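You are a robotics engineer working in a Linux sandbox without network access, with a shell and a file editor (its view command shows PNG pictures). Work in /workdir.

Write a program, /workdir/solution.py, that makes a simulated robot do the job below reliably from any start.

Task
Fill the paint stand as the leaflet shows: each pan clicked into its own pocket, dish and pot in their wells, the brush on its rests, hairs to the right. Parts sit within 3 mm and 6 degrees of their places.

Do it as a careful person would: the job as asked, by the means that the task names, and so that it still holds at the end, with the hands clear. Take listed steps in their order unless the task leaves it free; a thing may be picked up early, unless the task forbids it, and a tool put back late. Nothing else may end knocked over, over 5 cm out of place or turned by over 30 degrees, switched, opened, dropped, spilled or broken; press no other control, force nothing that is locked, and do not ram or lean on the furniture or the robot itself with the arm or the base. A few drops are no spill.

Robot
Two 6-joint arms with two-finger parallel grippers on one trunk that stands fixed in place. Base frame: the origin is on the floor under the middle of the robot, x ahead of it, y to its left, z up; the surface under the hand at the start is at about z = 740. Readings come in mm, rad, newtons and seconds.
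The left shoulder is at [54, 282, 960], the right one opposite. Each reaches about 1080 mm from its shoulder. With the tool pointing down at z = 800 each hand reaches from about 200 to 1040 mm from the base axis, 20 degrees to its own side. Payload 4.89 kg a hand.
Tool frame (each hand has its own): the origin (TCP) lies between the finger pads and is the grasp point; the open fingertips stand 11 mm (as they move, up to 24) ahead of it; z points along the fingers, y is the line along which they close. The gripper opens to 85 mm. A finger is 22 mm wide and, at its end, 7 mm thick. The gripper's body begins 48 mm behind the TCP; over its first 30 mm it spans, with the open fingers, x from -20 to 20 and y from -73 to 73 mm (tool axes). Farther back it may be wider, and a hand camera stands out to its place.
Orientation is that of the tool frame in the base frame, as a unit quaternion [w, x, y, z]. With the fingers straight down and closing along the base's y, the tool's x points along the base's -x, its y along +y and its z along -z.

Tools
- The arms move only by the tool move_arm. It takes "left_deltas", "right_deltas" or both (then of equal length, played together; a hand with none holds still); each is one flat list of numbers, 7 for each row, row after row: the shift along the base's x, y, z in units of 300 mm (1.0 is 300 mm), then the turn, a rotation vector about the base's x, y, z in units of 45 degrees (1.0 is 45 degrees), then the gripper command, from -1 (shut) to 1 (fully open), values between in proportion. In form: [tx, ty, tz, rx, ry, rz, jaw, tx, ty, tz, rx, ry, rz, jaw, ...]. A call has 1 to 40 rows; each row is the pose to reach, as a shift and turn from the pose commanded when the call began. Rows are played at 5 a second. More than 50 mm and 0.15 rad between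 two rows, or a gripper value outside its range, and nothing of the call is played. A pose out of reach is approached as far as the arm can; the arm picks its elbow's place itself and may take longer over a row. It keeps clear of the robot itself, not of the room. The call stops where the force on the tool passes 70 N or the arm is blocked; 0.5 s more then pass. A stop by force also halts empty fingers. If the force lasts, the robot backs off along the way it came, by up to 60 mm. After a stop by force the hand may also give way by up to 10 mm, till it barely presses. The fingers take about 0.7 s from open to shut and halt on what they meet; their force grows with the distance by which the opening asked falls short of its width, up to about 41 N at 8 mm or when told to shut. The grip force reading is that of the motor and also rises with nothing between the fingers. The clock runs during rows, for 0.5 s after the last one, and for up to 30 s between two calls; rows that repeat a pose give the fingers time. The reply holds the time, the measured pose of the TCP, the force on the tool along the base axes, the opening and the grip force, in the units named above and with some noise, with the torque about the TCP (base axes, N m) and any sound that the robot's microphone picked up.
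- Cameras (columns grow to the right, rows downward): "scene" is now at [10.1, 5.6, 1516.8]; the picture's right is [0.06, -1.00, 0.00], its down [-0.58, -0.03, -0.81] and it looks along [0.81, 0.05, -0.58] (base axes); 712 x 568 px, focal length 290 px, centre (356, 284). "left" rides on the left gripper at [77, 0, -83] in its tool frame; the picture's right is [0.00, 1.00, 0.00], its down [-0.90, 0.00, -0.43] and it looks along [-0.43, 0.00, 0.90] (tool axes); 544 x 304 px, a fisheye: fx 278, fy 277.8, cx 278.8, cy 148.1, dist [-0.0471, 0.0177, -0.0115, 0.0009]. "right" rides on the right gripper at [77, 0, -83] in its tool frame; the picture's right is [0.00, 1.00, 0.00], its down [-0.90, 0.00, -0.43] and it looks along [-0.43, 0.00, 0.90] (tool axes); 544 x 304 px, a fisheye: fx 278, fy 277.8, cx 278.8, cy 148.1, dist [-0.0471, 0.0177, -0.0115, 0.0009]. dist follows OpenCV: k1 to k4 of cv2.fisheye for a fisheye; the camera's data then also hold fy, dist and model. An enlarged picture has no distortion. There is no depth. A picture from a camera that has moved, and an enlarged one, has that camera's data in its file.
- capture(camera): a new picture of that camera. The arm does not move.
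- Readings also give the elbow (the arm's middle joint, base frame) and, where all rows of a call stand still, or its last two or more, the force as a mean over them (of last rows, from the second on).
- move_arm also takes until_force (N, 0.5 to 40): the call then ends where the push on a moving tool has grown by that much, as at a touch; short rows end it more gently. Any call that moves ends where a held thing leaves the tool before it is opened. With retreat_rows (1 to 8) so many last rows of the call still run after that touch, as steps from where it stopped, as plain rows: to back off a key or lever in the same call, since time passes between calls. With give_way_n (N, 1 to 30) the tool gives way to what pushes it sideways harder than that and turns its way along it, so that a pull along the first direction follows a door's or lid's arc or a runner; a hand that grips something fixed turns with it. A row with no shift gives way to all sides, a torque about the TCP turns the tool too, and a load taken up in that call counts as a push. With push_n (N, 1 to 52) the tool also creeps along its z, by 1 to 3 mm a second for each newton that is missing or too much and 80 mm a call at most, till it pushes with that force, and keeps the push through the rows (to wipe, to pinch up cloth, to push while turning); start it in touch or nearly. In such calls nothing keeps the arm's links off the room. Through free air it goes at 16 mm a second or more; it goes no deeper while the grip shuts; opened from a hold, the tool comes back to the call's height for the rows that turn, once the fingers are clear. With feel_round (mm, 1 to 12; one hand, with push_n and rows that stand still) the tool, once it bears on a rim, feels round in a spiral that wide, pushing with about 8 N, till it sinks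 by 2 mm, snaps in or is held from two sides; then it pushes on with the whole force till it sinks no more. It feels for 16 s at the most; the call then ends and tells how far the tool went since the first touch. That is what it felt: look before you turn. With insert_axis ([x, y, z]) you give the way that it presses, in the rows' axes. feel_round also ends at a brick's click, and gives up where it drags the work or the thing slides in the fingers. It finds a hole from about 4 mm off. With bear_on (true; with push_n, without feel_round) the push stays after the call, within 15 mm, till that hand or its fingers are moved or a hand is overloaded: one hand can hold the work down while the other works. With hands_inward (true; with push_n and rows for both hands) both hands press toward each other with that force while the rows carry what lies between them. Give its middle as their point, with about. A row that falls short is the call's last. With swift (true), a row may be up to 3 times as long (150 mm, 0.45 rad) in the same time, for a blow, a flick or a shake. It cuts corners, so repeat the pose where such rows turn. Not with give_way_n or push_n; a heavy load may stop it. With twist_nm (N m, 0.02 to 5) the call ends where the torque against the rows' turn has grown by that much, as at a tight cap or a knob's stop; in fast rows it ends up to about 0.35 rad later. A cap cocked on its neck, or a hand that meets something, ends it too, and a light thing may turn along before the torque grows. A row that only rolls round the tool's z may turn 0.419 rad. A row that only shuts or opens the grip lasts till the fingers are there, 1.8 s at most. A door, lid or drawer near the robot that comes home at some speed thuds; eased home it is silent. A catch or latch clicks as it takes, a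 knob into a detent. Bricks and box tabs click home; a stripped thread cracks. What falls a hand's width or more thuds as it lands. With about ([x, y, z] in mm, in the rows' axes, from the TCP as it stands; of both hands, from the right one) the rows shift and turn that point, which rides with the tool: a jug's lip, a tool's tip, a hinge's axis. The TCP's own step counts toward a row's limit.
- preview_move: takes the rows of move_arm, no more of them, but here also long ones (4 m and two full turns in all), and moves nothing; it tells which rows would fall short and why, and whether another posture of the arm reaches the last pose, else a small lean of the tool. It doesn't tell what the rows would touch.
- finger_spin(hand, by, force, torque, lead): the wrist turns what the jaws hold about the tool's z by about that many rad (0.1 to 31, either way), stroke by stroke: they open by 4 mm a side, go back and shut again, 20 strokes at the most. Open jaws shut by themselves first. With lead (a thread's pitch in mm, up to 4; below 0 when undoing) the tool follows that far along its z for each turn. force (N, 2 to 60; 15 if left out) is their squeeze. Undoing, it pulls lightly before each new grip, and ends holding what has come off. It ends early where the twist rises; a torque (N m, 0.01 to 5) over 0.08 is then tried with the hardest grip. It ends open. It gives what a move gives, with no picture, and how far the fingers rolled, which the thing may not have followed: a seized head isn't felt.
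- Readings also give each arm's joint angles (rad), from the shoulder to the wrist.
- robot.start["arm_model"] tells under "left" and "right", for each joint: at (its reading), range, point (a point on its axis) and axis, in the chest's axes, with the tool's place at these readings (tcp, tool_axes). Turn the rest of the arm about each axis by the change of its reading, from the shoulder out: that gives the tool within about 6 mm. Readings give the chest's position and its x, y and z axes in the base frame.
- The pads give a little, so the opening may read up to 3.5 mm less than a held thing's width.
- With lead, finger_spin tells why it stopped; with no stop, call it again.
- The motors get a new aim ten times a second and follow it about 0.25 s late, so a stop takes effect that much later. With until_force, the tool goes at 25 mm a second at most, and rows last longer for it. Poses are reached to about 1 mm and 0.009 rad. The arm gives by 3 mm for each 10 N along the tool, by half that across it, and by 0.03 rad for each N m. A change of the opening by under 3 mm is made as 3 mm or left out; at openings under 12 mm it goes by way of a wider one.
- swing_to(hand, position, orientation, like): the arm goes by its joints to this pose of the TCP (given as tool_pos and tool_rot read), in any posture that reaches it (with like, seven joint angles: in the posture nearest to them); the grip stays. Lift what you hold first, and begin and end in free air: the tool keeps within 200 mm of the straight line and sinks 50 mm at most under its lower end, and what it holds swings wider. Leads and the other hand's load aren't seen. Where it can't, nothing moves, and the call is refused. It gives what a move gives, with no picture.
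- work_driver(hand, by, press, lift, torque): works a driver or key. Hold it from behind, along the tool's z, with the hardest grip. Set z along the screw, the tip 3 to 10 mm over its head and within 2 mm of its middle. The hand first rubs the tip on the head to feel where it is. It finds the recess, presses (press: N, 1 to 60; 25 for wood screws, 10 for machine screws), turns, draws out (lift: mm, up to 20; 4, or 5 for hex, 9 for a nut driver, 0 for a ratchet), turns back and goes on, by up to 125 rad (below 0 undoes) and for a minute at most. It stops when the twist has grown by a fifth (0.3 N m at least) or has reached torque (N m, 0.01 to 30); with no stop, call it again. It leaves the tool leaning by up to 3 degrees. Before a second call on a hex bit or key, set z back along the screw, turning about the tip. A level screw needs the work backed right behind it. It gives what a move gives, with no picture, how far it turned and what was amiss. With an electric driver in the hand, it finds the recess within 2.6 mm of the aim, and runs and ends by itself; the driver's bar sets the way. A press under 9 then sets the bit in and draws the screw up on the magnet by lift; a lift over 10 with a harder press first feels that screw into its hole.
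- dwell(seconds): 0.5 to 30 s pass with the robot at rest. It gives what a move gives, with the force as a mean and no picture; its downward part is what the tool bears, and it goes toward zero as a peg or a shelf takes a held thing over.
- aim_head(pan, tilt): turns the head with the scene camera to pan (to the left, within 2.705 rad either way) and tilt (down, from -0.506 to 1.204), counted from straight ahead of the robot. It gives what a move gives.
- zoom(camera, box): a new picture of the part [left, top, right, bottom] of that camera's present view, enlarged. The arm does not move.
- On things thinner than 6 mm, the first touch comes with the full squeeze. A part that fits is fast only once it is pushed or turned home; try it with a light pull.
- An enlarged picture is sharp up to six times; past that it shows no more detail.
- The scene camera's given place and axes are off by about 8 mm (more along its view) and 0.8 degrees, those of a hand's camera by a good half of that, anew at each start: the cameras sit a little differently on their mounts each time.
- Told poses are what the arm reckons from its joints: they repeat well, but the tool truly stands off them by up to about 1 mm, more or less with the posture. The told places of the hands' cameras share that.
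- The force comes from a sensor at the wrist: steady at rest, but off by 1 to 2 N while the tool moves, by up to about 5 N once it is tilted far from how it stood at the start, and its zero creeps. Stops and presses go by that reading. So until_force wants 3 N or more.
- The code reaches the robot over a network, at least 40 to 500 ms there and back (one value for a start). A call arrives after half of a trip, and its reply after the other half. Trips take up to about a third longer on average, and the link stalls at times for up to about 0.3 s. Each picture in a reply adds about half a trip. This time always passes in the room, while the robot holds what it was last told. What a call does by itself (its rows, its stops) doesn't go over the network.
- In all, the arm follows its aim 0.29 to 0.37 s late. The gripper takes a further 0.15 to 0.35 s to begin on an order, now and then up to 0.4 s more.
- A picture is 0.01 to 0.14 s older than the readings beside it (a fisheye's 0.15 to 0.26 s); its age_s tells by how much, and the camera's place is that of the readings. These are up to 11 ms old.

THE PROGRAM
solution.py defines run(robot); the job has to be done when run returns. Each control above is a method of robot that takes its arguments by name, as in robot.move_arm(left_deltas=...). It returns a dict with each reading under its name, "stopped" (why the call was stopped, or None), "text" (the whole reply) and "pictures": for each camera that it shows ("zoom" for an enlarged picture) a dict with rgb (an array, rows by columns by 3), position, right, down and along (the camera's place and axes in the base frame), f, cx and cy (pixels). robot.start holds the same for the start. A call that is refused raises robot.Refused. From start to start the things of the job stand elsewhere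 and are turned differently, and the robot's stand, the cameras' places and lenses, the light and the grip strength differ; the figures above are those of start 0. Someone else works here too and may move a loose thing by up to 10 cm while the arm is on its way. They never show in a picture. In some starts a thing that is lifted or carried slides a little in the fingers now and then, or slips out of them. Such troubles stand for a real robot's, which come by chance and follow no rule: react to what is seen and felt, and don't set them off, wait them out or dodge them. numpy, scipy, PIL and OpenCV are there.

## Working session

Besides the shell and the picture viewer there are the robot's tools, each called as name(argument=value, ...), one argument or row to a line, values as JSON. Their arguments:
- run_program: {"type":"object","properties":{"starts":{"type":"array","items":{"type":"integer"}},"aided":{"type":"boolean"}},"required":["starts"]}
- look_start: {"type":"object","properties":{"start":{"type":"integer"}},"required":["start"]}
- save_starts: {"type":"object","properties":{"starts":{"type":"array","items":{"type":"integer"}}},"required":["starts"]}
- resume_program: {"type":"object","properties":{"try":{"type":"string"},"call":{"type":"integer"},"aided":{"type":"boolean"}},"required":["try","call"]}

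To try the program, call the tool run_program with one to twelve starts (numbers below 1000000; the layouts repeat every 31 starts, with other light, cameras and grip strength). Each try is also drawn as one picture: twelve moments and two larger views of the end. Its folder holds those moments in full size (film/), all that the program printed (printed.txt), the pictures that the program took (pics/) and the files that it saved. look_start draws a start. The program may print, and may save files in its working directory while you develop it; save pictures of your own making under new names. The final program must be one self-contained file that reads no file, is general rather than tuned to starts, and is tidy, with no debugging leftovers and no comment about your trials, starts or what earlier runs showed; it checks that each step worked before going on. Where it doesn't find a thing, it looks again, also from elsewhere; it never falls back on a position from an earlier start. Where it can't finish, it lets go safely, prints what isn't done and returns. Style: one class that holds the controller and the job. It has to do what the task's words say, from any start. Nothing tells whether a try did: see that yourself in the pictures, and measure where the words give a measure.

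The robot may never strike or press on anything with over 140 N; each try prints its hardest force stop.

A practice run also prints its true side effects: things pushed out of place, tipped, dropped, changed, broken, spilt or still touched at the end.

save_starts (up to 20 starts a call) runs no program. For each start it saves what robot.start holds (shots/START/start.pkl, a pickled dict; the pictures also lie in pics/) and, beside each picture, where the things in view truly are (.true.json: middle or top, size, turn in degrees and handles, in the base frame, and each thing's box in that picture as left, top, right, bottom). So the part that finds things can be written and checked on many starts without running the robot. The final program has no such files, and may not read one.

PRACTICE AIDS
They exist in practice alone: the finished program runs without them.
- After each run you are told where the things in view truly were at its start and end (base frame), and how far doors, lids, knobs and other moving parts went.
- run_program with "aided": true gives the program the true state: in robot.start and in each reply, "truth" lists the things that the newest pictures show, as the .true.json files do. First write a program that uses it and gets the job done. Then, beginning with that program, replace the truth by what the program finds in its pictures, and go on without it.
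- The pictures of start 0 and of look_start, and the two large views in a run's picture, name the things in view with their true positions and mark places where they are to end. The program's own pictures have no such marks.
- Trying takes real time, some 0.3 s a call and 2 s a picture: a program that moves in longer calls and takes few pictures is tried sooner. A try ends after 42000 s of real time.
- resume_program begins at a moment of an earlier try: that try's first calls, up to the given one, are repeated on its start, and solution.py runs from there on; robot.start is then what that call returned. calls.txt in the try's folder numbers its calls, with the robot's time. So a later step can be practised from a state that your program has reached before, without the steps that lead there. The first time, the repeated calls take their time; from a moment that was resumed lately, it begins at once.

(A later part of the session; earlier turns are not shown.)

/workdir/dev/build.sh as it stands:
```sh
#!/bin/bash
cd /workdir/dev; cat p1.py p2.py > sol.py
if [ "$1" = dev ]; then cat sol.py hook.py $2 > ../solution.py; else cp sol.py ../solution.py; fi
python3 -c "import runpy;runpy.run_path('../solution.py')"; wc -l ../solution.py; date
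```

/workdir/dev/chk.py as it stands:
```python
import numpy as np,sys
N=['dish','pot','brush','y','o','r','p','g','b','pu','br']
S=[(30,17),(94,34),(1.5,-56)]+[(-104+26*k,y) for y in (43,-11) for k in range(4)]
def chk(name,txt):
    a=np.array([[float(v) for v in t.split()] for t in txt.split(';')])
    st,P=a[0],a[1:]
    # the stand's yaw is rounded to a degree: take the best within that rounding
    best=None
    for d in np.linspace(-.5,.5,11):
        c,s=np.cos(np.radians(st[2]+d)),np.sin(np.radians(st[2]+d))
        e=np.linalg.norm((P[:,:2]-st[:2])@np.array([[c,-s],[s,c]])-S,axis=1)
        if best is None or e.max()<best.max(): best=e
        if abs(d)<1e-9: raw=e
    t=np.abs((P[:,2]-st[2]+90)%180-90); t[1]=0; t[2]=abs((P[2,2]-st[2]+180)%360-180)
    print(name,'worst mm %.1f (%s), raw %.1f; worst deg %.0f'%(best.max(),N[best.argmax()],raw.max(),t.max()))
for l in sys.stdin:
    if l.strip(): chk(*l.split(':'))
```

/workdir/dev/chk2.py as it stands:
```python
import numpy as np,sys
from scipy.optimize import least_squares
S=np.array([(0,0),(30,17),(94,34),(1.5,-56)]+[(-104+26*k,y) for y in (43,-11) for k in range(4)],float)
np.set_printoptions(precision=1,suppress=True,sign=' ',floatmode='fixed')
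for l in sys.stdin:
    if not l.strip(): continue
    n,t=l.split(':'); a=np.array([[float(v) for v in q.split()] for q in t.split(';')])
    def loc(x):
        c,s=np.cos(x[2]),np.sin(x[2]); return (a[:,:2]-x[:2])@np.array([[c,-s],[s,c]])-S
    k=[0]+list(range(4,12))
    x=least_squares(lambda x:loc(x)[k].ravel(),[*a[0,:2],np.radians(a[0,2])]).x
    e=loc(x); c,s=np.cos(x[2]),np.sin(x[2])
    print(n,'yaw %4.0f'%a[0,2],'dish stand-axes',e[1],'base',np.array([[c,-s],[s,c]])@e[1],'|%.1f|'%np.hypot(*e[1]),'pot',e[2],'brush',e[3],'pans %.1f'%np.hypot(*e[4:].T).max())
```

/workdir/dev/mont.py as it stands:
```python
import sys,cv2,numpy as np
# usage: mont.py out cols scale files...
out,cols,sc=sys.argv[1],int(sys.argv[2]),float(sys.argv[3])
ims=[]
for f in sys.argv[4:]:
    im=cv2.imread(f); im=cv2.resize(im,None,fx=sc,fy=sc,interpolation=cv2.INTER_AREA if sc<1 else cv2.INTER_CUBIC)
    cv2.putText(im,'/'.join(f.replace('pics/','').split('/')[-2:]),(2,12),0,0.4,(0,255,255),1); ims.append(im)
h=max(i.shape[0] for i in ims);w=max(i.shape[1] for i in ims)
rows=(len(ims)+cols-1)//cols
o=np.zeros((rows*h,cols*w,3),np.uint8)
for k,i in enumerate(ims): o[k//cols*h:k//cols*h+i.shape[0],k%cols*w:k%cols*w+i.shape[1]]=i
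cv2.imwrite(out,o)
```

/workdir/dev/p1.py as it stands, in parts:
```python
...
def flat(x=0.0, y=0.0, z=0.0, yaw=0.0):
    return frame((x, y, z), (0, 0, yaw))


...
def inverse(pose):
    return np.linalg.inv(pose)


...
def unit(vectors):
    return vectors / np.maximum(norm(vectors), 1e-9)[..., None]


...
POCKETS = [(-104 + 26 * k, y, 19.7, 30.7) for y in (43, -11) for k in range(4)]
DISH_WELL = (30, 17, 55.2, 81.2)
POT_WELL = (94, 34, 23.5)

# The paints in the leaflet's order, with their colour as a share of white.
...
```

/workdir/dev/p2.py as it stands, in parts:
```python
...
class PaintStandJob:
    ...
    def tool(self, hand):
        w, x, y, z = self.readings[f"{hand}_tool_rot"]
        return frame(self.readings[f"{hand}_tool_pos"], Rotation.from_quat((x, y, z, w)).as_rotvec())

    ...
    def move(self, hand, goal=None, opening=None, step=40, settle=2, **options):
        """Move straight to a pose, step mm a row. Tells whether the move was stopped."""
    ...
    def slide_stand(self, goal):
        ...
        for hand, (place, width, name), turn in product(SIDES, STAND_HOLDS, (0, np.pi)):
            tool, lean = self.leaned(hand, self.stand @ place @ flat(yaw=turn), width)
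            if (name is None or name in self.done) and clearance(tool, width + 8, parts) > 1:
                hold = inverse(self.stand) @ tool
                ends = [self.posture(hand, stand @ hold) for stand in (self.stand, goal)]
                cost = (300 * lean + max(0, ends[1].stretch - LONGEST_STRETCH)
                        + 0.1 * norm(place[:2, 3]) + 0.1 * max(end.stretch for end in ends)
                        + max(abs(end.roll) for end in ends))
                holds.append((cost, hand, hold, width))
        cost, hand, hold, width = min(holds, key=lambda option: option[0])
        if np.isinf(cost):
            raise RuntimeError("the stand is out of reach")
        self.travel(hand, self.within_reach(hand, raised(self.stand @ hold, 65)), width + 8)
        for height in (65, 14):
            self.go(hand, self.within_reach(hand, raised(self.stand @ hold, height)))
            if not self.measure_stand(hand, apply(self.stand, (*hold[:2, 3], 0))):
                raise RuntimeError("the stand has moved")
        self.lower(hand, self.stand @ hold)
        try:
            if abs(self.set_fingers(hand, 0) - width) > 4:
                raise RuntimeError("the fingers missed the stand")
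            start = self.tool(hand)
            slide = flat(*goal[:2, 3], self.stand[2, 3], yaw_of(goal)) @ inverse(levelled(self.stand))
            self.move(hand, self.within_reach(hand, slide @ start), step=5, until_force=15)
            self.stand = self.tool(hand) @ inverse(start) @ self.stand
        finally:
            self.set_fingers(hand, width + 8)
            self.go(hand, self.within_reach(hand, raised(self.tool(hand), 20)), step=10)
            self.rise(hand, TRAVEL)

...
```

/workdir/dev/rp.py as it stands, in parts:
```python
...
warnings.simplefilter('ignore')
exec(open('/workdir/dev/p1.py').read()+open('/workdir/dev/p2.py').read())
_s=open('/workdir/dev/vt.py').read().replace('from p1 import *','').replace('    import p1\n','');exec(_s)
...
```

```bash
cd /workdir && cp solution.py dev/solution_v21.py && cp dev/p1.py dev/p1_v21.py && cp dev/p2.py dev/p2_v21.py && python - <<'E'
def sub(f,a,b):
    s=open(f).read(); assert s.count(a)==1,(f,a,s.count(a)); open(f,'w').write(s.replace(a,b))
sub('dev/p1.py','DISH_WELL = (30, 17, 55.2, 81.2)\n','DISH_WELL = (30, 17, 55.2, 81.2)\nDISH_PLAY = 1.8\n')
sub('dev/p2.py','holds.append((cost, hand, hold, width))','holds.append((cost, hand, hold, width, name))')
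sub('dev/p2.py','cost, hand, hold, width = min(','cost, hand, hold, width, name = min(')
sub('dev/p2.py','''            self.stand = self.tool(hand) @ inverse(start) @ self.stand
''','''            self.stand = self.tool(hand) @ inverse(start) @ self.stand
            if name == "dish":      # ease it back to the middle of its well
                back = DISH_PLAY * unit(start[:2, 3] - self.tool(hand)[:2, 3])
                self.move(hand, flat(*back) @ self.tool(hand))
''')
E
dev/build.sh && diff dev/solution_v21.py solution.py
```

```text
1391 ../solution.py
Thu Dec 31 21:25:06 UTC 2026
93a94
> DISH_PLAY = 1.8
1284,1285c1285,1286
<                 holds.append((cost, hand, hold, width))
<         cost, hand, hold, width = min(holds, key=lambda option: option[0])
---
>                 holds.append((cost, hand, hold, width, name))
>         cost, hand, hold, width, name = min(holds, key=lambda option: option[0])
1300a1302,1304
>             if name == "dish":      # ease it back to the middle of its well
>                 back = DISH_PLAY * unit(start[:2, 3] - self.tool(hand)[:2, 3])
>                 self.move(hand, flat(*back) @ self.tool(hand))
```

run_program(
  starts=[90,83,78,84,86,87,89,75,79,64,69,72],
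)

```text
start 90: the program ran to its end; ended at 676 s after 386 calls; force stops 0; side effects: none; picture: runs/024_start90/film.png
truly, at the start (base frame, mm): wooden paint stand middle [836.0, 27.0, 754.0], turned 139.0 degrees; enamel mixing dish middle [870.0, -219.0, 753.0], turned -96.0 degrees; enamel water pot middle [858.0, -318.0, 770.0], turned -100.0 degrees; red mop brush middle [753.0, -251.0, 759.0], turned -100.0 degrees; yellow paint pan middle [844.0, 270.0, 750.0], turned -92.0 degrees; orange paint pan middle [779.0, 348.0, 750.0], turned -86.0 degrees; red paint pan middle [911.0, 290.0, 750.0], turned -87.0 degrees; pink paint pan middle [820.0, 210.0, 750.0], turned 95.0 degrees; green paint pan middle [867.0, 374.0, 750.0], turned 175.0 degrees; blue paint pan middle [911.0, 232.0, 750.0], turned -85.0 degrees; purple paint pan middle [779.0, 290.0, 750.0], turned -96.0 degrees; brown paint pan middle [924.0, 364.0, 750.0], turned -143.0 degrees; paint pan tray middle [845.0, 290.0, 746.0], turned -90.0 degrees; water pot tray middle [827.0, -262.0, 750.0], turned -100.0 degrees; yellow t-shirt middle [829.0, 612.0, 778.0], its own corners (two of the hem, then the upper outer ends) [[772.0, 616.0, 745.0], [810.0, 610.0, 745.0], [854.0, 516.0, 745.0], [782.0, 691.0, 745.0]], the middle of its top edge [924.0, 605.0, 745.0], 20% lying open
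truly, at the end (base frame, mm): wooden paint stand middle [836.0, 28.0, 754.0], turned 139.0 degrees; enamel mixing dish middle [802.0, 35.0, 761.0], turned -41.0 degrees; enamel water pot middle [743.0, 64.0, 778.0], turned -77.0 degrees; red mop brush middle [872.0, 71.0, 767.0], turned 139.0 degrees; yellow paint pan middle [885.0, -74.0, 759.0], turned 139.0 degrees; orange paint pan middle [866.0, -56.0, 759.0], turned 138.0 degrees; red paint pan middle [846.0, -39.0, 759.0], turned -41.0 degrees; pink paint pan middle [827.0, -22.0, 759.0], turned 138.0 degrees; green paint pan middle [921.0, -33.0, 759.0], turned 138.0 degrees; blue paint pan middle [901.0, -16.0, 759.0], turned -41.0 degrees; purple paint pan middle [882.0, 1.0, 759.0], turned 138.0 degrees; brown paint pan middle [862.0, 19.0, 759.0], turned 139.0 degrees; yellow t-shirt middle [829.0, 612.0, 778.0], its own corners (two of the hem, then the upper outer ends) [[772.0, 616.0, 745.0], [810.0, 610.0, 745.0], [854.0, 516.0, 745.0], [782.0, 691.0, 745.0]], the middle of its top edge [924.0, 605.0, 745.0], 20% lying open; plywood shirt bin middle [830.0, 605.0, 765.0], turned -90.0 degrees; water pot tray middle [828.0, -262.0, 750.0], turned -100.0 degrees
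The stand is filled.

start 83: the program ran to its end; ended at 778 s after 383 calls; force stops 0; side effects: none; picture: runs/024_start83/film.png
truly, at the start (base frame, mm): wooden paint stand middle [797.0, 4.0, 754.0], turned 180.0 degrees; enamel mixing dish middle [859.0, -204.0, 753.0], turned -90.0 degrees; enamel water pot middle [858.0, -304.0, 770.0], turned -94.0 degrees; red mop brush middle [746.0, -248.0, 759.0], turned -94.0 degrees; yellow paint pan middle [845.0, 232.0, 750.0], turned -90.0 degrees; orange paint pan middle [768.0, 372.0, 750.0], turned 112.0 degrees; red paint pan middle [874.0, 278.0, 750.0], turned -51.0 degrees; pink paint pan middle [748.0, 252.0, 750.0], turned 12.0 degrees; green paint pan middle [829.0, 346.0, 750.0], turned -21.0 degrees; blue paint pan middle [911.0, 232.0, 750.0], turned -85.0 degrees; purple paint pan middle [802.0, 291.0, 750.0], turned 122.0 degrees; brown paint pan middle [917.0, 329.0, 750.0], turned 124.0 degrees; paint pan tray middle [845.0, 290.0, 746.0], turned -90.0 degrees; yellow t-shirt middle [829.0, 612.0, 778.0], its own corners (two of the hem, then the upper outer ends) [[772.0, 616.0, 745.0], [810.0, 610.0, 745.0], [854.0, 516.0, 745.0], [782.0, 691.0, 745.0]], the middle of its top edge [924.0, 605.0, 745.0], 20% lying open; plywood shirt bin middle [830.0, 605.0, 765.0], turned -90.0 degrees; water pot tray middle [821.0, -252.0, 750.0], turned -94.0 degrees
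truly, at the end (base frame, mm): wooden paint stand middle [796.0, 4.0, 754.0], turned -180.0 degrees; enamel mixing dish middle [765.0, -14.0, 761.0], turned 0.0 degrees; enamel water pot middle [701.0, -30.0, 778.0], turned -71.0 degrees; red mop brush middle [794.0, 60.0, 767.0], turned -180.0 degrees; yellow paint pan middle [900.0, -38.0, 759.0], turned 0.0 degrees; orange paint pan middle [874.0, -38.0, 759.0], turned -180.0 degrees; red paint pan middle [848.0, -38.0, 759.0], turned 0.0 degrees; pink paint pan middle [822.0, -38.0, 759.0], turned 0.0 degrees; green paint pan middle [900.0, 16.0, 759.0], turned 0.0 degrees; blue paint pan middle [874.0, 16.0, 759.0], turned 0.0 degrees; purple paint pan middle [848.0, 16.0, 759.0], turned 180.0 degrees; brown paint pan middle [822.0, 16.0, 759.0], turned -180.0 degrees; yellow t-shirt middle [829.0, 612.0, 778.0], its own corners (two of the hem, then the upper outer ends) [[772.0, 616.0, 745.0], [810.0, 610.0, 745.0], [854.0, 516.0, 745.0], [782.0, 691.0, 745.0]], the middle of its top edge [924.0, 605.0, 745.0], 20% lying open; water pot tray middle [822.0, -252.0, 750.0], turned -94.0 degrees; plywood shirt bin middle [830.0, 605.0, 765.0], turned -90.0 degrees
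The stand is filled.

start 78: the program ran to its end; ended at 726 s after 405 calls; force stops 0; side effects: none; picture: runs/024_start78/film.png
truly, at the start (base frame, mm): wooden paint stand middle [840.0, -28.0, 754.0], turned -88.0 degrees; enamel mixing dish middle [872.0, -298.0, 753.0], turned -85.0 degrees; enamel water pot middle [879.0, -398.0, 770.0], turned -89.0 degrees; red mop brush middle [764.0, -352.0, 759.0], turned -89.0 degrees; yellow paint pan middle [860.0, 160.0, 750.0], turned -38.0 degrees; orange paint pan middle [778.0, 297.0, 750.0], turned -88.0 degrees; red paint pan middle [908.0, 234.0, 750.0], turned -89.0 degrees; pink paint pan middle [815.0, 173.0, 750.0], turned 66.0 degrees; green paint pan middle [862.0, 315.0, 750.0], turned 85.0 degrees; blue paint pan middle [923.0, 159.0, 750.0], turned -174.0 degrees; purple paint pan middle [776.0, 254.0, 750.0], turned -117.0 degrees; brown paint pan middle [910.0, 292.0, 750.0], turned -97.0 degrees; paint pan tray middle [842.0, 237.0, 746.0], turned -92.0 degrees; yellow t-shirt middle [829.0, 562.0, 778.0], its own corners (two of the hem, then the upper outer ends) [[772.0, 566.0, 745.0], [810.0, 560.0, 745.0], [854.0, 466.0, 745.0], [782.0, 641.0, 745.0]], the middle of its top edge [924.0, 555.0, 745.0], 20% lying open; plywood shirt bin middle [830.0, 555.0, 765.0], turned -90.0 degrees
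truly, at the end (base frame, mm): wooden paint stand middle [838.0, -26.0, 754.0], turned -87.0 degrees; enamel mixing dish middle [856.0, -56.0, 761.0], turned -87.0 degrees; enamel water pot middle [876.0, -118.0, 778.0], turned -75.0 degrees; red mop brush middle [782.0, -31.0, 767.0], turned -87.0 degrees; yellow paint pan middle [875.0, 80.0, 759.0], turned -87.0 degrees; orange paint pan middle [876.0, 54.0, 759.0], turned -86.0 degrees; red paint pan middle [878.0, 28.0, 759.0], turned -87.0 degrees; pink paint pan middle [879.0, 2.0, 759.0], turned -87.0 degrees; green paint pan middle [821.0, 77.0, 759.0], turned -87.0 degrees; blue paint pan middle [822.0, 51.0, 759.0], turned 93.0 degrees; purple paint pan middle [824.0, 25.0, 759.0], turned 93.0 degrees; brown paint pan middle [825.0, -1.0, 759.0], turned 93.0 degrees; yellow t-shirt middle [829.0, 562.0, 778.0], its own corners (two of the hem, then the upper outer ends) [[772.0, 566.0, 745.0], [810.0, 560.0, 745.0], [854.0, 466.0, 745.0], [782.0, 641.0, 745.0]], the middle of its top edge [924.0, 555.0, 745.0], 20% lying open; plywood shirt bin middle [830.0, 555.0, 765.0], turned -90.0 degrees; water pot tray middle [838.0, -349.0, 750.0], turned -89.0 degrees
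orange pan: it is gone
The stand is filled.

start 84: the program ran to its end; ended at 657 s after 389 calls; force stops 0; side effects: none; picture: runs/024_start84/film.png
truly, at the start (base frame, mm): wooden paint stand middle [897.0, 60.0, 754.0], turned 168.0 degrees; enamel mixing dish middle [924.0, -207.0, 753.0], turned -90.0 degrees; enamel water pot middle [922.0, -307.0, 770.0], turned -94.0 degrees; red mop brush middle [810.0, -250.0, 759.0], turned -94.0 degrees; yellow paint pan middle [908.0, 272.0, 750.0], turned 46.0 degrees; orange paint pan middle [829.0, 398.0, 750.0], turned -86.0 degrees; red paint pan middle [932.0, 336.0, 750.0], turned 9.0 degrees; pink paint pan middle [829.0, 282.0, 750.0], turned -88.0 degrees; green paint pan middle [878.0, 379.0, 750.0], turned -105.0 degrees; blue paint pan middle [993.0, 306.0, 750.0], turned 170.0 degrees; purple paint pan middle [829.0, 340.0, 750.0], turned -96.0 degrees; brown paint pan middle [978.0, 420.0, 750.0], turned 0.0 degrees; paint pan tray middle [895.0, 340.0, 746.0], turned -90.0 degrees; water pot tray middle [885.0, -254.0, 750.0], turned -94.0 degrees; yellow t-shirt middle [879.0, 662.0, 778.0], its own corners (two of the hem, then the upper outer ends) [[822.0, 666.0, 745.0], [860.0, 660.0, 745.0], [904.0, 566.0, 745.0], [832.0, 741.0, 745.0]], the middle of its top edge [974.0, 655.0, 745.0], 20% lying open
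truly, at the end (base frame, mm): wooden paint stand middle [894.0, 59.0, 754.0], turned 168.0 degrees; enamel mixing dish middle [862.0, 49.0, 761.0], turned -12.0 degrees; enamel water pot middle [795.0, 45.0, 778.0], turned -82.0 degrees; red mop brush middle [905.0, 114.0, 767.0], turned 168.0 degrees; yellow paint pan middle [987.0, -5.0, 759.0], turned -12.0 degrees; orange paint pan middle [962.0, 0.0, 759.0], turned 168.0 degrees; red paint pan middle [936.0, 6.0, 759.0], turned -12.0 degrees; pink paint pan middle [911.0, 11.0, 759.0], turned -12.0 degrees; green paint pan middle [998.0, 48.0, 759.0], turned 168.0 degrees; blue paint pan middle [973.0, 53.0, 759.0], turned 168.0 degrees; purple paint pan middle [948.0, 59.0, 759.0], turned 168.0 degrees; brown paint pan middle [922.0, 64.0, 759.0], turned -13.0 degrees
truly, parts that move: brown mailer front wall turns from 90 (shut) to 0 (open) degrees: 0 at the start, 0 to 0 on the way, 0 at the end
The stand is filled.

start 86: the program ran to its end; ended at 651 s after 356 calls; force stops 0; side effects: none; picture: runs/024_start86/film.png
truly, at the start (base frame, mm): wooden paint stand middle [861.0, 26.0, 754.0], turned -145.0 degrees; enamel mixing dish middle [872.0, -218.0, 753.0], turned -76.0 degrees; enamel water pot middle [894.0, -315.0, 770.0], turned -80.0 degrees; red mop brush middle [773.0, -287.0, 759.0], turned -80.0 degrees; yellow paint pan middle [824.0, 309.0, 750.0], turned -145.0 degrees; orange paint pan middle [770.0, 378.0, 750.0], turned -108.0 degrees; red paint pan middle [909.0, 316.0, 750.0], turned -95.0 degrees; pink paint pan middle [770.0, 277.0, 750.0], turned -96.0 degrees; green paint pan middle [864.0, 351.0, 750.0], turned 112.0 degrees;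 blue paint pan middle [885.0, 270.0, 750.0], turned 143.0 degrees; purple paint pan middle [778.0, 334.0, 750.0], turned -104.0 degrees; brown paint pan middle [917.0, 374.0, 750.0], turned -103.0 degrees; water pot tray middle [846.0, -273.0, 750.0], turned -80.0 degrees; paint pan tray middle [844.0, 325.0, 746.0], turned -98.0 degrees; yellow t-shirt middle [829.0, 612.0, 778.0], its own corners (two of the hem, then the upper outer ends) [[772.0, 616.0, 745.0], [810.0, 610.0, 745.0], [854.0, 516.0, 745.0], [782.0, 691.0, 745.0]], the middle of its top edge [924.0, 605.0, 745.0], 20% lying open
truly, at the end (base frame, mm): wooden paint stand middle [859.0, 29.0, 754.0], turned -145.0 degrees; enamel mixing dish middle [845.0, -1.0, 761.0], turned -145.0 degrees; enamel water pot middle [802.0, -52.0, 778.0], turned -56.0 degrees; red mop brush middle [825.0, 74.0, 767.0], turned -145.0 degrees; yellow paint pan middle [969.0, 54.0, 759.0], turned -145.0 degrees; orange paint pan middle [948.0, 39.0, 759.0], turned -145.0 degrees; red paint pan middle [926.0, 24.0, 759.0], turned -145.0 degrees; pink paint pan middle [905.0, 9.0, 759.0], turned -145.0 degrees; green paint pan middle [938.0, 98.0, 759.0], turned -145.0 degrees; blue paint pan middle [917.0, 83.0, 759.0], turned -145.0 degrees; purple paint pan middle [895.0, 68.0, 759.0], turned -145.0 degrees; brown paint pan middle [874.0, 53.0, 759.0], turned -145.0 degrees; yellow t-shirt middle [829.0, 612.0, 778.0], its own corners (two of the hem, then the upper outer ends) [[772.0, 616.0, 745.0], [810.0, 610.0, 745.0], [854.0, 516.0, 745.0], [782.0, 691.0, 745.0]], the middle of its top edge [924.0, 605.0, 745.0], 20% lying open; paint pan tray middle [843.0, 325.0, 746.0], turned -98.0 degrees; plywood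 shirt bin middle [830.0, 605.0, 765.0], turned -90.0 degrees
The stand is filled.

start 87: the program ran to its end; ended at 544 s after 370 calls; force stops 0; side effects: none; picture: runs/024_start87/film.png
truly, at the start (base frame, mm): wooden paint stand middle [843.0, -25.0, 754.0], turned -90.0 degrees; enamel mixing dish middle [891.0, -322.0, 753.0], turned -101.0 degrees; enamel water pot middle [869.0, -420.0, 770.0], turned -105.0 degrees; red mop brush middle [771.0, -343.0, 759.0], turned -105.0 degrees; yellow paint pan middle [848.0, 169.0, 750.0], turned -25.0 degrees; orange paint pan middle [779.0, 298.0, 750.0], turned -86.0 degrees; red paint pan middle [937.0, 244.0, 750.0], turned 13.0 degrees; pink paint pan middle [793.0, 201.0, 750.0], turned 115.0 degrees; green paint pan middle [856.0, 306.0, 750.0], turned -56.0 degrees; blue paint pan middle [911.0, 182.0, 750.0], turned -85.0 degrees; purple paint pan middle [779.0, 240.0, 750.0], turned -96.0 degrees; brown paint pan middle [911.0, 298.0, 750.0], turned -95.0 degrees; water pot tray middle [844.0, -361.0, 750.0], turned -105.0 degrees
truly, at the end (base frame, mm): wooden paint stand middle [841.0, -23.0, 754.0], turned -90.0 degrees; enamel mixing dish middle [857.0, -54.0, 761.0], turned -90.0 degrees; enamel water pot middle [874.0, -117.0, 778.0], turned -108.0 degrees; red mop brush middle [785.0, -25.0, 767.0], turned -90.0 degrees; yellow paint pan middle [884.0, 81.0, 759.0], turned -90.0 degrees; orange paint pan middle [884.0, 55.0, 759.0], turned -90.0 degrees; red paint pan middle [884.0, 29.0, 759.0], turned -90.0 degrees; pink paint pan middle [884.0, 3.0, 759.0], turned 90.0 degrees; green paint pan middle [830.0, 81.0, 759.0], turned -90.0 degrees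; blue paint pan middle [830.0, 55.0, 759.0], turned -89.0 degrees; purple paint pan middle [830.0, 29.0, 759.0], turned 90.0 degrees; brown paint pan middle [830.0, 3.0, 759.0], turned 90.0 degrees; yellow t-shirt middle [829.0, 562.0, 778.0], its own corners (two of the hem, then the upper outer ends) [[772.0, 566.0, 745.0], [810.0, 560.0, 745.0], [854.0, 466.0, 745.0], [782.0, 641.0, 745.0]], the middle of its top edge [924.0, 555.0, 745.0], 20% lying open; plywood shirt bin middle [830.0, 555.0, 765.0], turned -90.0 degrees; water pot tray middle [844.0, -361.0, 750.0], turned -105.0 degrees
green pan: it is gone
The stand is filled.

start 89: the program ran to its end; ended at 633 s after 397 calls; force stops 0; side effects: none; picture: runs/024_start89/film.png
truly, at the start (base frame, mm): wooden paint stand middle [900.0, -25.0, 754.0], turned -67.0 degrees; enamel mixing dish middle [885.0, -290.0, 753.0], turned -92.0 degrees; enamel water pot middle [880.0, -390.0, 770.0], turned -96.0 degrees; red mop brush middle [770.0, -331.0, 759.0], turned -96.0 degrees; yellow paint pan middle [858.0, 174.0, 750.0], turned -46.0 degrees; orange paint pan middle [775.0, 297.0, 750.0], turned -85.0 degrees; red paint pan middle [908.0, 242.0, 750.0], turned -86.0 degrees; pink paint pan middle [777.0, 181.0, 750.0], turned -87.0 degrees; green paint pan middle [841.0, 298.0, 750.0], turned -82.0 degrees; blue paint pan middle [931.0, 163.0, 750.0], turned 129.0 degrees; purple paint pan middle [776.0, 239.0, 750.0], turned -95.0 degrees; brown paint pan middle [932.0, 324.0, 750.0], turned 111.0 degrees; yellow t-shirt middle [829.0, 562.0, 778.0], its own corners (two of the hem, then the upper outer ends) [[772.0, 566.0, 745.0], [810.0, 560.0, 745.0], [854.0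, 466.0, 745.0], [782.0, 641.0, 745.0]], the middle of its top edge [924.0, 555.0, 745.0], 20% lying open; paint pan tray middle [842.0, 240.0, 746.0], turned -89.0 degrees; plywood shirt bin middle [830.0, 555.0, 765.0], turned -90.0 degrees; water pot tray middle [845.0, -337.0, 750.0], turned -96.0 degrees
truly, at the end (base frame, mm): wooden paint stand middle [895.0, -25.0, 754.0], turned -67.0 degrees; enamel mixing dish middle [922.0, -48.0, 761.0], turned -68.0 degrees; enamel water pot middle [962.0, -99.0, 778.0], turned -80.0 degrees; red mop brush middle [844.0, -49.0, 767.0], turned -67.0 degrees; yellow paint pan middle [895.0, 87.0, 759.0], turned -67.0 degrees; orange paint pan middle [905.0, 63.0, 759.0], turned -67.0 degrees; red paint pan middle [915.0, 39.0, 759.0], turned -67.0 degrees; pink paint pan middle [925.0, 15.0, 759.0], turned -67.0 degrees; green paint pan middle [845.0, 66.0, 759.0], turned -68.0 degrees; blue paint pan middle [855.0, 42.0, 759.0], turned 113.0 degrees; purple paint pan middle [865.0, 18.0, 759.0], turned 112.0 degrees; brown paint pan middle [875.0, -6.0, 759.0], turned 112.0 degrees; yellow t-shirt middle [829.0, 562.0, 778.0], its own corners (two of the hem, then the upper outer ends) [[772.0, 566.0, 745.0], [810.0, 560.0, 745.0], [854.0, 466.0, 745.0], [782.0, 641.0, 745.0]], the middle of its top edge [924.0, 555.0, 745.0], 20% lying open; plywood shirt bin middle [830.0, 555.0, 765.0], turned -90.0 degrees; water pot tray middle [845.0, -337.0, 750.0], turned -96.0 degrees
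orange pan: it is gone
The stand is filled.

start 75: the program ran to its end; ended at 603 s after 385 calls; force stops 0; side effects: none; picture: runs/024_start75/film.png
truly, at the start (base frame, mm): wooden paint stand middle [919.0, -108.0, 754.0], turned 177.0 degrees; enamel mixing dish middle [923.0, -325.0, 753.0], turned -98.0 degrees; enamel water pot middle [908.0, -424.0, 770.0], turned -102.0 degrees; red mop brush middle [805.0, -354.0, 759.0], turned -102.0 degrees; yellow paint pan middle [863.0, 200.0, 750.0], turned -54.0 degrees; orange paint pan middle [858.0, 299.0, 750.0], turned -155.0 degrees; red paint pan middle [951.0, 231.0, 750.0], turned -46.0 degrees; pink paint pan middle [812.0, 178.0, 750.0], turned -95.0 degrees; green paint pan middle [903.0, 260.0, 750.0], turned -62.0 degrees; blue paint pan middle [955.0, 133.0, 750.0], turned 175.0 degrees; purple paint pan middle [819.0, 235.0, 750.0], turned -103.0 degrees; brown paint pan middle [958.0, 276.0, 750.0], turned -102.0 degrees; water pot tray middle [879.0, -367.0, 750.0], turned -102.0 degrees
truly, at the end (base frame, mm): wooden paint stand middle [917.0, -107.0, 754.0], turned 177.0 degrees; enamel mixing dish middle [887.0, -123.0, 761.0], turned -3.0 degrees; enamel water pot middle [822.0, -136.0, 778.0], turned -68.0 degrees; red mop brush middle [919.0, -51.0, 767.0], turned 177.0 degrees; yellow paint pan middle [1019.0, -156.0, 759.0], turned -3.0 degrees; orange paint pan middle [993.0, -154.0, 759.0], turned 177.0 degrees; red paint pan middle [967.0, -153.0, 759.0], turned -3.0 degrees; pink paint pan middle [941.0, -151.0, 759.0], turned -3.0 degrees; green paint pan middle [1022.0, -102.0, 759.0], turned -3.0 degrees; blue paint pan middle [996.0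, -100.0, 759.0], turned 177.0 degrees; purple paint pan middle [970.0, -99.0, 759.0], turned 177.0 degrees; brown paint pan middle [944.0, -98.0, 759.0], turned 177.0 degrees; yellow t-shirt middle [879.0, 512.0, 778.0], its own corners (two of the hem, then the upper outer ends) [[822.0, 516.0, 745.0], [860.0, 510.0, 745.0], [904.0, 416.0, 745.0], [832.0, 591.0, 745.0]], the middle of its top edge [974.0, 505.0, 745.0], 20% lying open
truly, parts that move: brown mailer front wall turns from 90 (shut) to 0 (open) degrees: 0 at the start, 0 to 0 on the way, 0 at the end
brown pan: it is gone
The stand is filled.

start 79: the program ran to its end; ended at 681 s after 372 calls; force stops 0; side effects: none; picture: runs/024_start79/film.png
truly, at the start (base frame, mm): wooden paint stand middle [806.0, -113.0, 754.0], turned -167.0 degrees; enamel mixing dish middle [884.0, -357.0, 753.0], turned -94.0 degrees; enamel water pot middle [875.0, -457.0, 770.0], turned -98.0 degrees; red mop brush middle [768.0, -393.0, 759.0], turned -98.0 degrees; yellow paint pan middle [874.0, 101.0, 750.0], turned 18.0 degrees; orange paint pan middle [782.0, 235.0, 750.0], turned -84.0 degrees; red paint pan middle [916.0, 182.0, 750.0], turned -85.0 degrees; pink paint pan middle [787.0, 119.0, 750.0], turned -86.0 degrees; green paint pan middle [823.0, 246.0, 750.0], turned -177.0 degrees; blue paint pan middle [918.0, 124.0, 750.0], turned -83.0 degrees; purple paint pan middle [784.0, 177.0, 750.0], turned -94.0 degrees; brown paint pan middle [921.0, 222.0, 750.0], turned -93.0 degrees; water pot tray middle [843.0, -402.0, 750.0], turned -98.0 degrees; paint pan tray middle [850.0, 179.0, 746.0], turned -88.0 degrees
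truly, at the end (base frame, mm): wooden paint stand middle [805.0, -112.0, 754.0], turned -167.0 degrees; enamel mixing dish middle [780.0, -135.0, 761.0], turned 13.0 degrees; enamel water pot middle [721.0, -166.0, 778.0], turned -79.0 degrees; red mop brush middle [791.0, -58.0, 767.0], turned -167.0 degrees; yellow paint pan middle [916.0, -130.0, 759.0], turned 13.0 degrees; orange paint pan middle [890.0, -136.0, 759.0], turned 13.0 degrees; red paint pan middle [865.0, -142.0, 759.0], turned 13.0 degrees; pink paint pan middle [840.0, -148.0, 759.0], turned 13.0 degrees; green paint pan middle [904.0, -78.0, 759.0], turned -167.0 degrees; blue paint pan middle [878.0, -84.0, 759.0], turned 13.0 degrees; purple paint pan middle [853.0, -89.0, 759.0], turned 13.0 degrees; brown paint pan middle [828.0, -95.0, 759.0], turned 13.0 degrees; yellow t-shirt middle [829.0, 512.0, 778.0], its own corners (two of the hem, then the upper outer ends) [[772.0, 516.0, 745.0], [810.0, 510.0, 745.0], [854.0, 416.0, 745.0], [782.0, 591.0, 745.0]], the middle of its top edge [924.0, 505.0, 745.0], 20% lying open; plywood shirt bin middle [830.0, 505.0, 765.0], turned -90.0 degrees; water pot tray middle [843.0, -402.0, 750.0], turned -98.0 degrees
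The stand is filled.

start 64: the program ran to its end; ended at 700 s after 377 calls; force stops 0; side effects: none; picture: runs/024_start64/film.png
truly, at the start (base frame, mm): wooden paint stand middle [862.0, 96.0, 754.0], turned -178.0 degrees; enamel mixing dish middle [924.0, -191.0, 753.0], turned -90.0 degrees; enamel water pot middle [922.0, -291.0, 770.0], turned -94.0 degrees; red mop brush middle [810.0, -235.0, 759.0], turned -94.0 degrees; yellow paint pan middle [879.0, 311.0, 750.0], turned -44.0 degrees; orange paint pan middle [811.0, 362.0, 750.0], turned -144.0 degrees; red paint pan middle [926.0, 338.0, 750.0], turned -62.0 degrees; pink paint pan middle [835.0, 264.0, 750.0], turned -78.0 degrees; green paint pan middle [881.0, 389.0, 750.0], turned -73.0 degrees; blue paint pan middle [981.0, 286.0, 750.0], turned 97.0 degrees; purple paint pan middle [825.0, 321.0, 750.0], turned -86.0 degrees; brown paint pan middle [926.0, 404.0, 750.0], turned 133.0 degrees; paint pan tray middle [890.0, 332.0, 746.0], turned -80.0 degrees
truly, at the end (base frame, mm): wooden paint stand middle [859.0, 97.0, 754.0], turned -178.0 degrees; enamel mixing dish middle [830.0, 79.0, 761.0], turned 2.0 degrees; enamel water pot middle [767.0, 60.0, 778.0], turned -47.0 degrees; red mop brush middle [856.0, 153.0, 767.0], turned -178.0 degrees; yellow paint pan middle [965.0, 57.0, 759.0], turned 2.0 degrees; orange paint pan middle [939.0, 56.0, 759.0], turned -178.0 degrees; red paint pan middle [913.0, 56.0, 759.0], turned 2.0 degrees; pink paint pan middle [887.0, 55.0, 759.0], turned 2.0 degrees; green paint pan middle [963.0, 111.0, 759.0], turned 1.0 degrees; blue paint pan middle [937.0, 110.0, 759.0], turned -178.0 degrees; purple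 paint pan middle [911.0, 110.0, 759.0], turned 2.0 degrees; brown paint pan middle [885.0, 109.0, 759.0], turned -178.0 degrees
The stand is filled.

start 69: the program ran to its end; ended at 724 s after 400 calls; force stops 0; side effects: none; picture: runs/024_start69/film.png
truly, at the start (base frame, mm): wooden paint stand middle [856.0, -81.0, 754.0], turned 142.0 degrees; enamel mixing dish middle [925.0, -332.0, 753.0], turned -91.0 degrees; enamel water pot middle [920.0, -432.0, 770.0], turned -95.0 degrees; red mop brush middle [810.0, -373.0, 759.0], turned -95.0 degrees; yellow paint pan middle [875.0, 146.0, 750.0], turned 6.0 degrees; orange paint pan middle [817.0, 242.0, 750.0], turned -81.0 degrees; red paint pan middle [953.0, 177.0, 750.0], turned 8.0 degrees; pink paint pan middle [826.0, 108.0, 750.0], turned -141.0 degrees; green paint pan middle [868.0, 229.0, 750.0], turned 17.0 degrees; blue paint pan middle [959.0, 138.0, 750.0], turned -80.0 degrees; purple paint pan middle [797.0, 193.0, 750.0], turned -174.0 degrees; brown paint pan middle [948.0, 254.0, 750.0], turned -90.0 degrees; water pot tray middle [885.0, -379.0, 750.0], turned -95.0 degrees
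truly, at the end (base frame, mm): wooden paint stand middle [854.0, -79.0, 754.0], turned 142.0 degrees; enamel mixing dish middle [820.0, -74.0, 761.0], turned -37.0 degrees; enamel water pot middle [759.0, -48.0, 778.0], turned -61.0 degrees; red mop brush middle [887.0, -34.0, 767.0], turned 142.0 degrees; yellow paint pan middle [910.0, -177.0, 759.0], turned -38.0 degrees; orange paint pan middle [889.0, -161.0, 759.0], turned -38.0 degrees; red paint pan middle [869.0, -145.0, 759.0], turned -38.0 degrees; pink paint pan middle [848.0, -129.0, 759.0], turned 142.0 degrees; green paint pan middle [943.0, -134.0, 759.0], turned -37.0 degrees; blue paint pan middle [922.0, -118.0, 759.0], turned -38.0 degrees; purple paint pan middle [902.0, -102.0, 759.0], turned 143.0 degrees; brown paint pan middle [881.0, -86.0, 759.0], turned -38.0 degrees
truly, parts that move: brown mailer front wall turns from 90 (shut) to 0 (open) degrees: 0 at the start, 0 to 0 on the way, 0 at the end
The stand is filled.

start 72: the program ran to its end; ended at 767 s after 444 calls; force stops 0; side effects: none; picture: runs/024_start72/film.png
truly, at the start (base frame, mm): wooden paint stand middle [808.0, 36.0, 754.0], turned 20.0 degrees; enamel mixing dish middle [863.0, -209.0, 753.0], turned -75.0 degrees; enamel water pot middle [888.0, -306.0, 770.0], turned -79.0 degrees; red mop brush middle [766.0, -281.0, 759.0], turned -79.0 degrees; yellow paint pan middle [836.0, 250.0, 750.0], turned -99.0 degrees; orange paint pan middle [779.0, 360.0, 750.0], turned 166.0 degrees; red paint pan middle [938.0, 292.0, 750.0], turned 0.0 degrees; pink paint pan middle [790.0, 278.0, 750.0], turned -77.0 degrees; green paint pan middle [826.0, 365.0, 750.0], turned 57.0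 degrees; blue paint pan middle [902.0, 226.0, 750.0], turned -19.0 degrees; purple paint pan middle [780.0, 318.0, 750.0], turned -105.0 degrees; brown paint pan middle [897.0, 317.0, 750.0], turned 171.0 degrees; paint pan tray middle [845.0, 307.0, 746.0], turned -99.0 degrees; yellow t-shirt middle [829.0, 612.0, 778.0], its own corners (two of the hem, then the upper outer ends) [[772.0, 616.0, 745.0], [810.0, 610.0, 745.0], [854.0, 516.0, 745.0], [782.0, 691.0, 745.0]], the middle of its top edge [924.0, 605.0, 745.0], 20% lying open; plywood shirt bin middle [830.0, 605.0, 765.0], turned -90.0 degrees
truly, at the end (base frame, mm): wooden paint stand middle [806.0, 35.0, 754.0], turned 20.0 degrees; enamel mixing dish middle [829.0, 62.0, 761.0], turned 20.0 degrees; enamel water pot middle [883.0, 100.0, 778.0], turned -57.0 degrees; red mop brush middle [827.0, -16.0, 767.0], turned 20.0 degrees; yellow paint pan middle [694.0, 40.0, 759.0], turned -160.0 degrees; orange paint pan middle [718.0, 49.0, 759.0], turned -160.0 degrees; red paint pan middle [743.0, 58.0, 759.0], turned 21.0 degrees; pink paint pan middle [767.0, 67.0, 759.0], turned 20.0 degrees; green paint pan middle [713.0, -11.0, 759.0], turned 20.0 degrees; blue paint pan middle [737.0, -2.0, 759.0], turned 20.0 degrees; purple paint pan middle [761.0, 7.0, 759.0], turned -160.0 degrees; brown paint pan middle [786.0, 16.0, 759.0], turned -160.0 degrees; yellow t-shirt middle [829.0, 612.0, 778.0], its own corners (two of the hem, then the upper outer ends) [[772.0, 616.0, 745.0], [810.0, 610.0, 745.0], [854.0, 516.0, 745.0], [782.0, 691.0, 745.0]], the middle of its top edge [924.0, 605.0, 745.0], 20% lying open; plywood shirt bin middle [830.0, 605.0, 765.0], turned -90.0 degrees; paint pan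 tray middle [845.0, 307.0, 746.0], turned -99.0 degrees
yellow pan: it is gone
blue pan: it slipped out of the fingers
The stand is filled.
```

```bash
cd /workdir && cat > dev/ends2.txt <<'E'
90:836 28 139;802 35 -41;743 64 0;872 71 139;885 -74 139;866 -56 138;846 -39 -41;827 -22 138;921 -33 138;901 -16 -41;882 1 138;862 19 139
83:796 4 -180;765 -14 0;701 -30 0;794 60 -180;900 -38 0;874 -38 -180;848 -38 0;822 -38 0;900 16 0;874 16 0;848 16 180;822 16 -180
78:838 -26 -87;856 -56 -87;876 -118 0;782 -31 -87;875 80 -87;876 54 -86;878 28 -87;879 2 -87;821 77 -87;822 51 93;824 25 93;825 -1 93
84:894 59 168;862 49 -12;795 45 0;905 114 168;987 -5 -12;962 0 168;936 6 -12;911 11 -12;998 48 168;973 53 168;948 59 168;922 64 -13
86:859 29 -145;845 -1 -145;802 -52 0;825 74 -145;969 54 -145;948 39 -145;926 24 -145;905 9 -145;938 98 -145;917 83 -145;895 68 -145;874 53 -145
87:841 -23 -90;857 -54 -90;874 -117 0;785 -25 -90;884 81 -90;884 55 -90;884 29 -90;884 3 90;830 81 -90;830 55 -89;830 29 90;830 3 90
89:895 -25 -67;922 -48 -68;962 -99 0;844 -49 -67;895 87 -67;905 63 -67;915 39 -67;925 15 -67;845 66 -68;855 42 113;865 18 112;875 -6 112
75:917 -107 177;887 -123 -3;822 -136 0;919 -51 177;1019 -156 -3;993 -154 177;967 -153 -3;941 -151 -3;1022 -102 -3;996 -100 177;970 -99 177;944 -98 177
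79:805 -112 -167;780 -135 13;721 -166 0;791 -58 -167;916 -130 13;890 -136 13;865 -142 13;840 -148 13;904 -78 -167;878 -84 13;853 -89 13;828 -95 13
64:859 97 -178;830 79 2;767 60 0;856 153 -178;965 57 2;939 56 -178;913 56 2;887 55 2;963 111 1;937 110 -178;911 110 2;885 109 -178
69:854 -79 142;820 -74 -37;759 -48 0;887 -34 142;910 -177 -38;889 -161 -38;869 -145 -38;848 -129 142;943 -134 -37;922 -118 -38;902 -102 143;881 -86 -38
72:806 35 20;829 62 20;883 100 0;827 -16 20;694 40 -160;718 49 -160;743 58 21;767 67 20;713 -11 20;737 -2 20;761 7 -160;786 16 -160
E
python dev/chk2.py < dev/ends2.txt; python dev/chk.py < dev/ends2.txt
for d in runs/024_*; do cmp -s $d/solution.py solution.py || echo DIFF $d; done
python dev/mont.py dev/a.png 4 0.55 $(for d in runs/024_*; do ls $d/pics/*_zoom.png | tail -1; done)
```

```text
90 yaw  139 dish stand-axes [ 0.1 -0.1] base [-0.0  0.2] |0.2| pot [-0.5  0.3] brush [ 0.1 -0.5] pans 0.6
83 yaw -180 dish stand-axes [ 1.0  1.6] base [-1.0 -1.6] |1.9| pot [ 1.1  0.4] brush [ 0.3  0.7] pans 0.2
78 yaw  -87 dish stand-axes [ 0.7 -0.4] base [-0.3 -0.7] |0.8| pot [-0.3 -0.9] brush [ 0.1  0.1] pans 0.4
84 yaw  168 dish stand-axes [-0.4 -0.7] base [ 0.5  0.6] |0.8| pot [ 0.3  0.1] brush [-0.4 -0.3] pans 0.6
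86 yaw -145 dish stand-axes [-1.1 -0.4] base [ 0.6  1.0] |1.2| pot [-0.6 -0.5] brush [ 0.6 -0.3] pans 0.4
87 yaw  -90 dish stand-axes [ 1.0 -1.0] base [-1.0 -1.0] |1.4| pot [ 0.0 -1.0] brush [ 0.5  0.0] pans 0.0
89 yaw  -67 dish stand-axes [ 1.0 -0.9] base [-0.5 -1.3] |1.4| pot [-0.5 -0.7] brush [ 0.4 -0.3] pans 0.2
75 yaw  177 dish stand-axes [-0.5  0.6] base [ 0.5 -0.6] |0.8| pot [-0.3  0.2] brush [ 0.0 -0.1] pans 0.5
79 yaw -167 dish stand-axes [-0.6  0.1] base [ 0.6  0.1] |0.6| pot [-0.1  0.0] brush [-0.1  0.5] pans 0.6
64 yaw -178 dish stand-axes [ 0.0  0.1] base [-0.0 -0.1] |0.1| pot [-0.4  0.2] brush [ 0.3 -0.1] pans 0.5
69 yaw  142 dish stand-axes [-0.1 -0.3] base [ 0.2  0.2] |0.3| pot [ 0.1 -0.5] brush [-0.1  0.1] pans 0.3
72 yaw   20 dish stand-axes [ 0.4  0.2] base [ 0.3  0.4] |0.5| pot [ 0.2  0.3] brush [ 0.2  0.7] pans 0.5
90 worst mm 1.0 (y), raw 1.8; worst deg 1
83 worst mm 1.4 (dish), raw 1.4; worst deg 0
78 worst mm 1.1 (dish), raw 1.1; worst deg 1
84 worst mm 1.0 (o), raw 1.0; worst deg 1
86 worst mm 1.4 (dish), raw 1.4; worst deg 0
87 worst mm 1.1 (dish), raw 1.4; worst deg 1
89 worst mm 1.8 (dish), raw 2.1; worst deg 1
75 worst mm 1.0 (dish), raw 1.0; worst deg 0
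79 worst mm 0.7 (o), raw 0.8; worst deg 0
64 worst mm 0.9 (o), raw 0.9; worst deg 1
69 worst mm 0.4 (b), raw 0.5; worst deg 1
72 worst mm 1.0 (brush), raw 1.2; worst deg 1
```

View /workdir/dev/a.png

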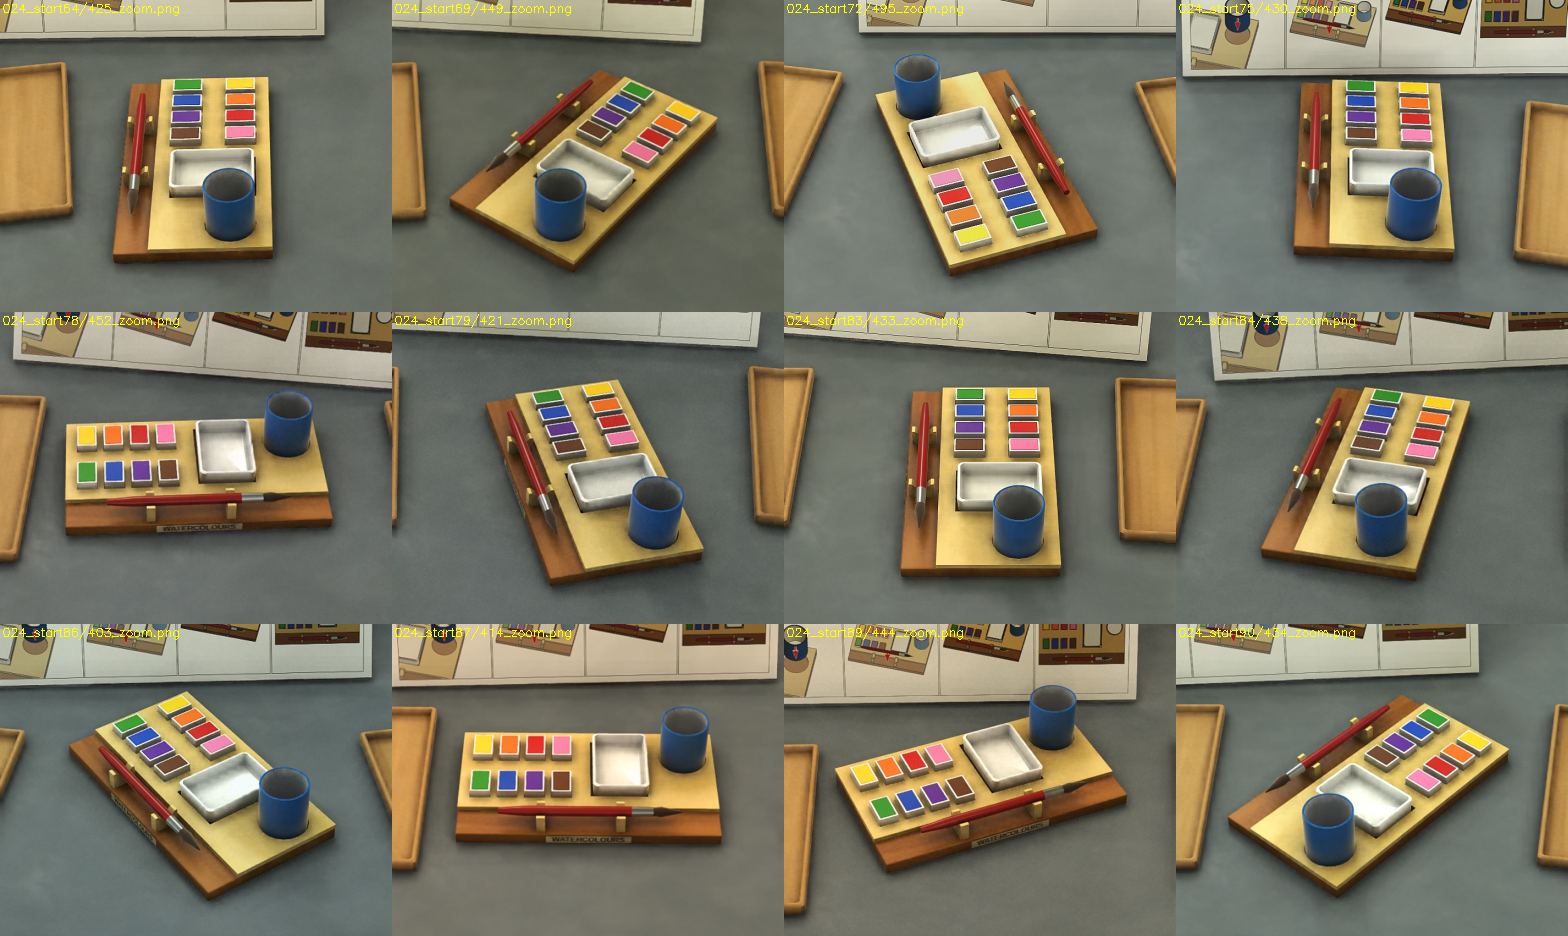

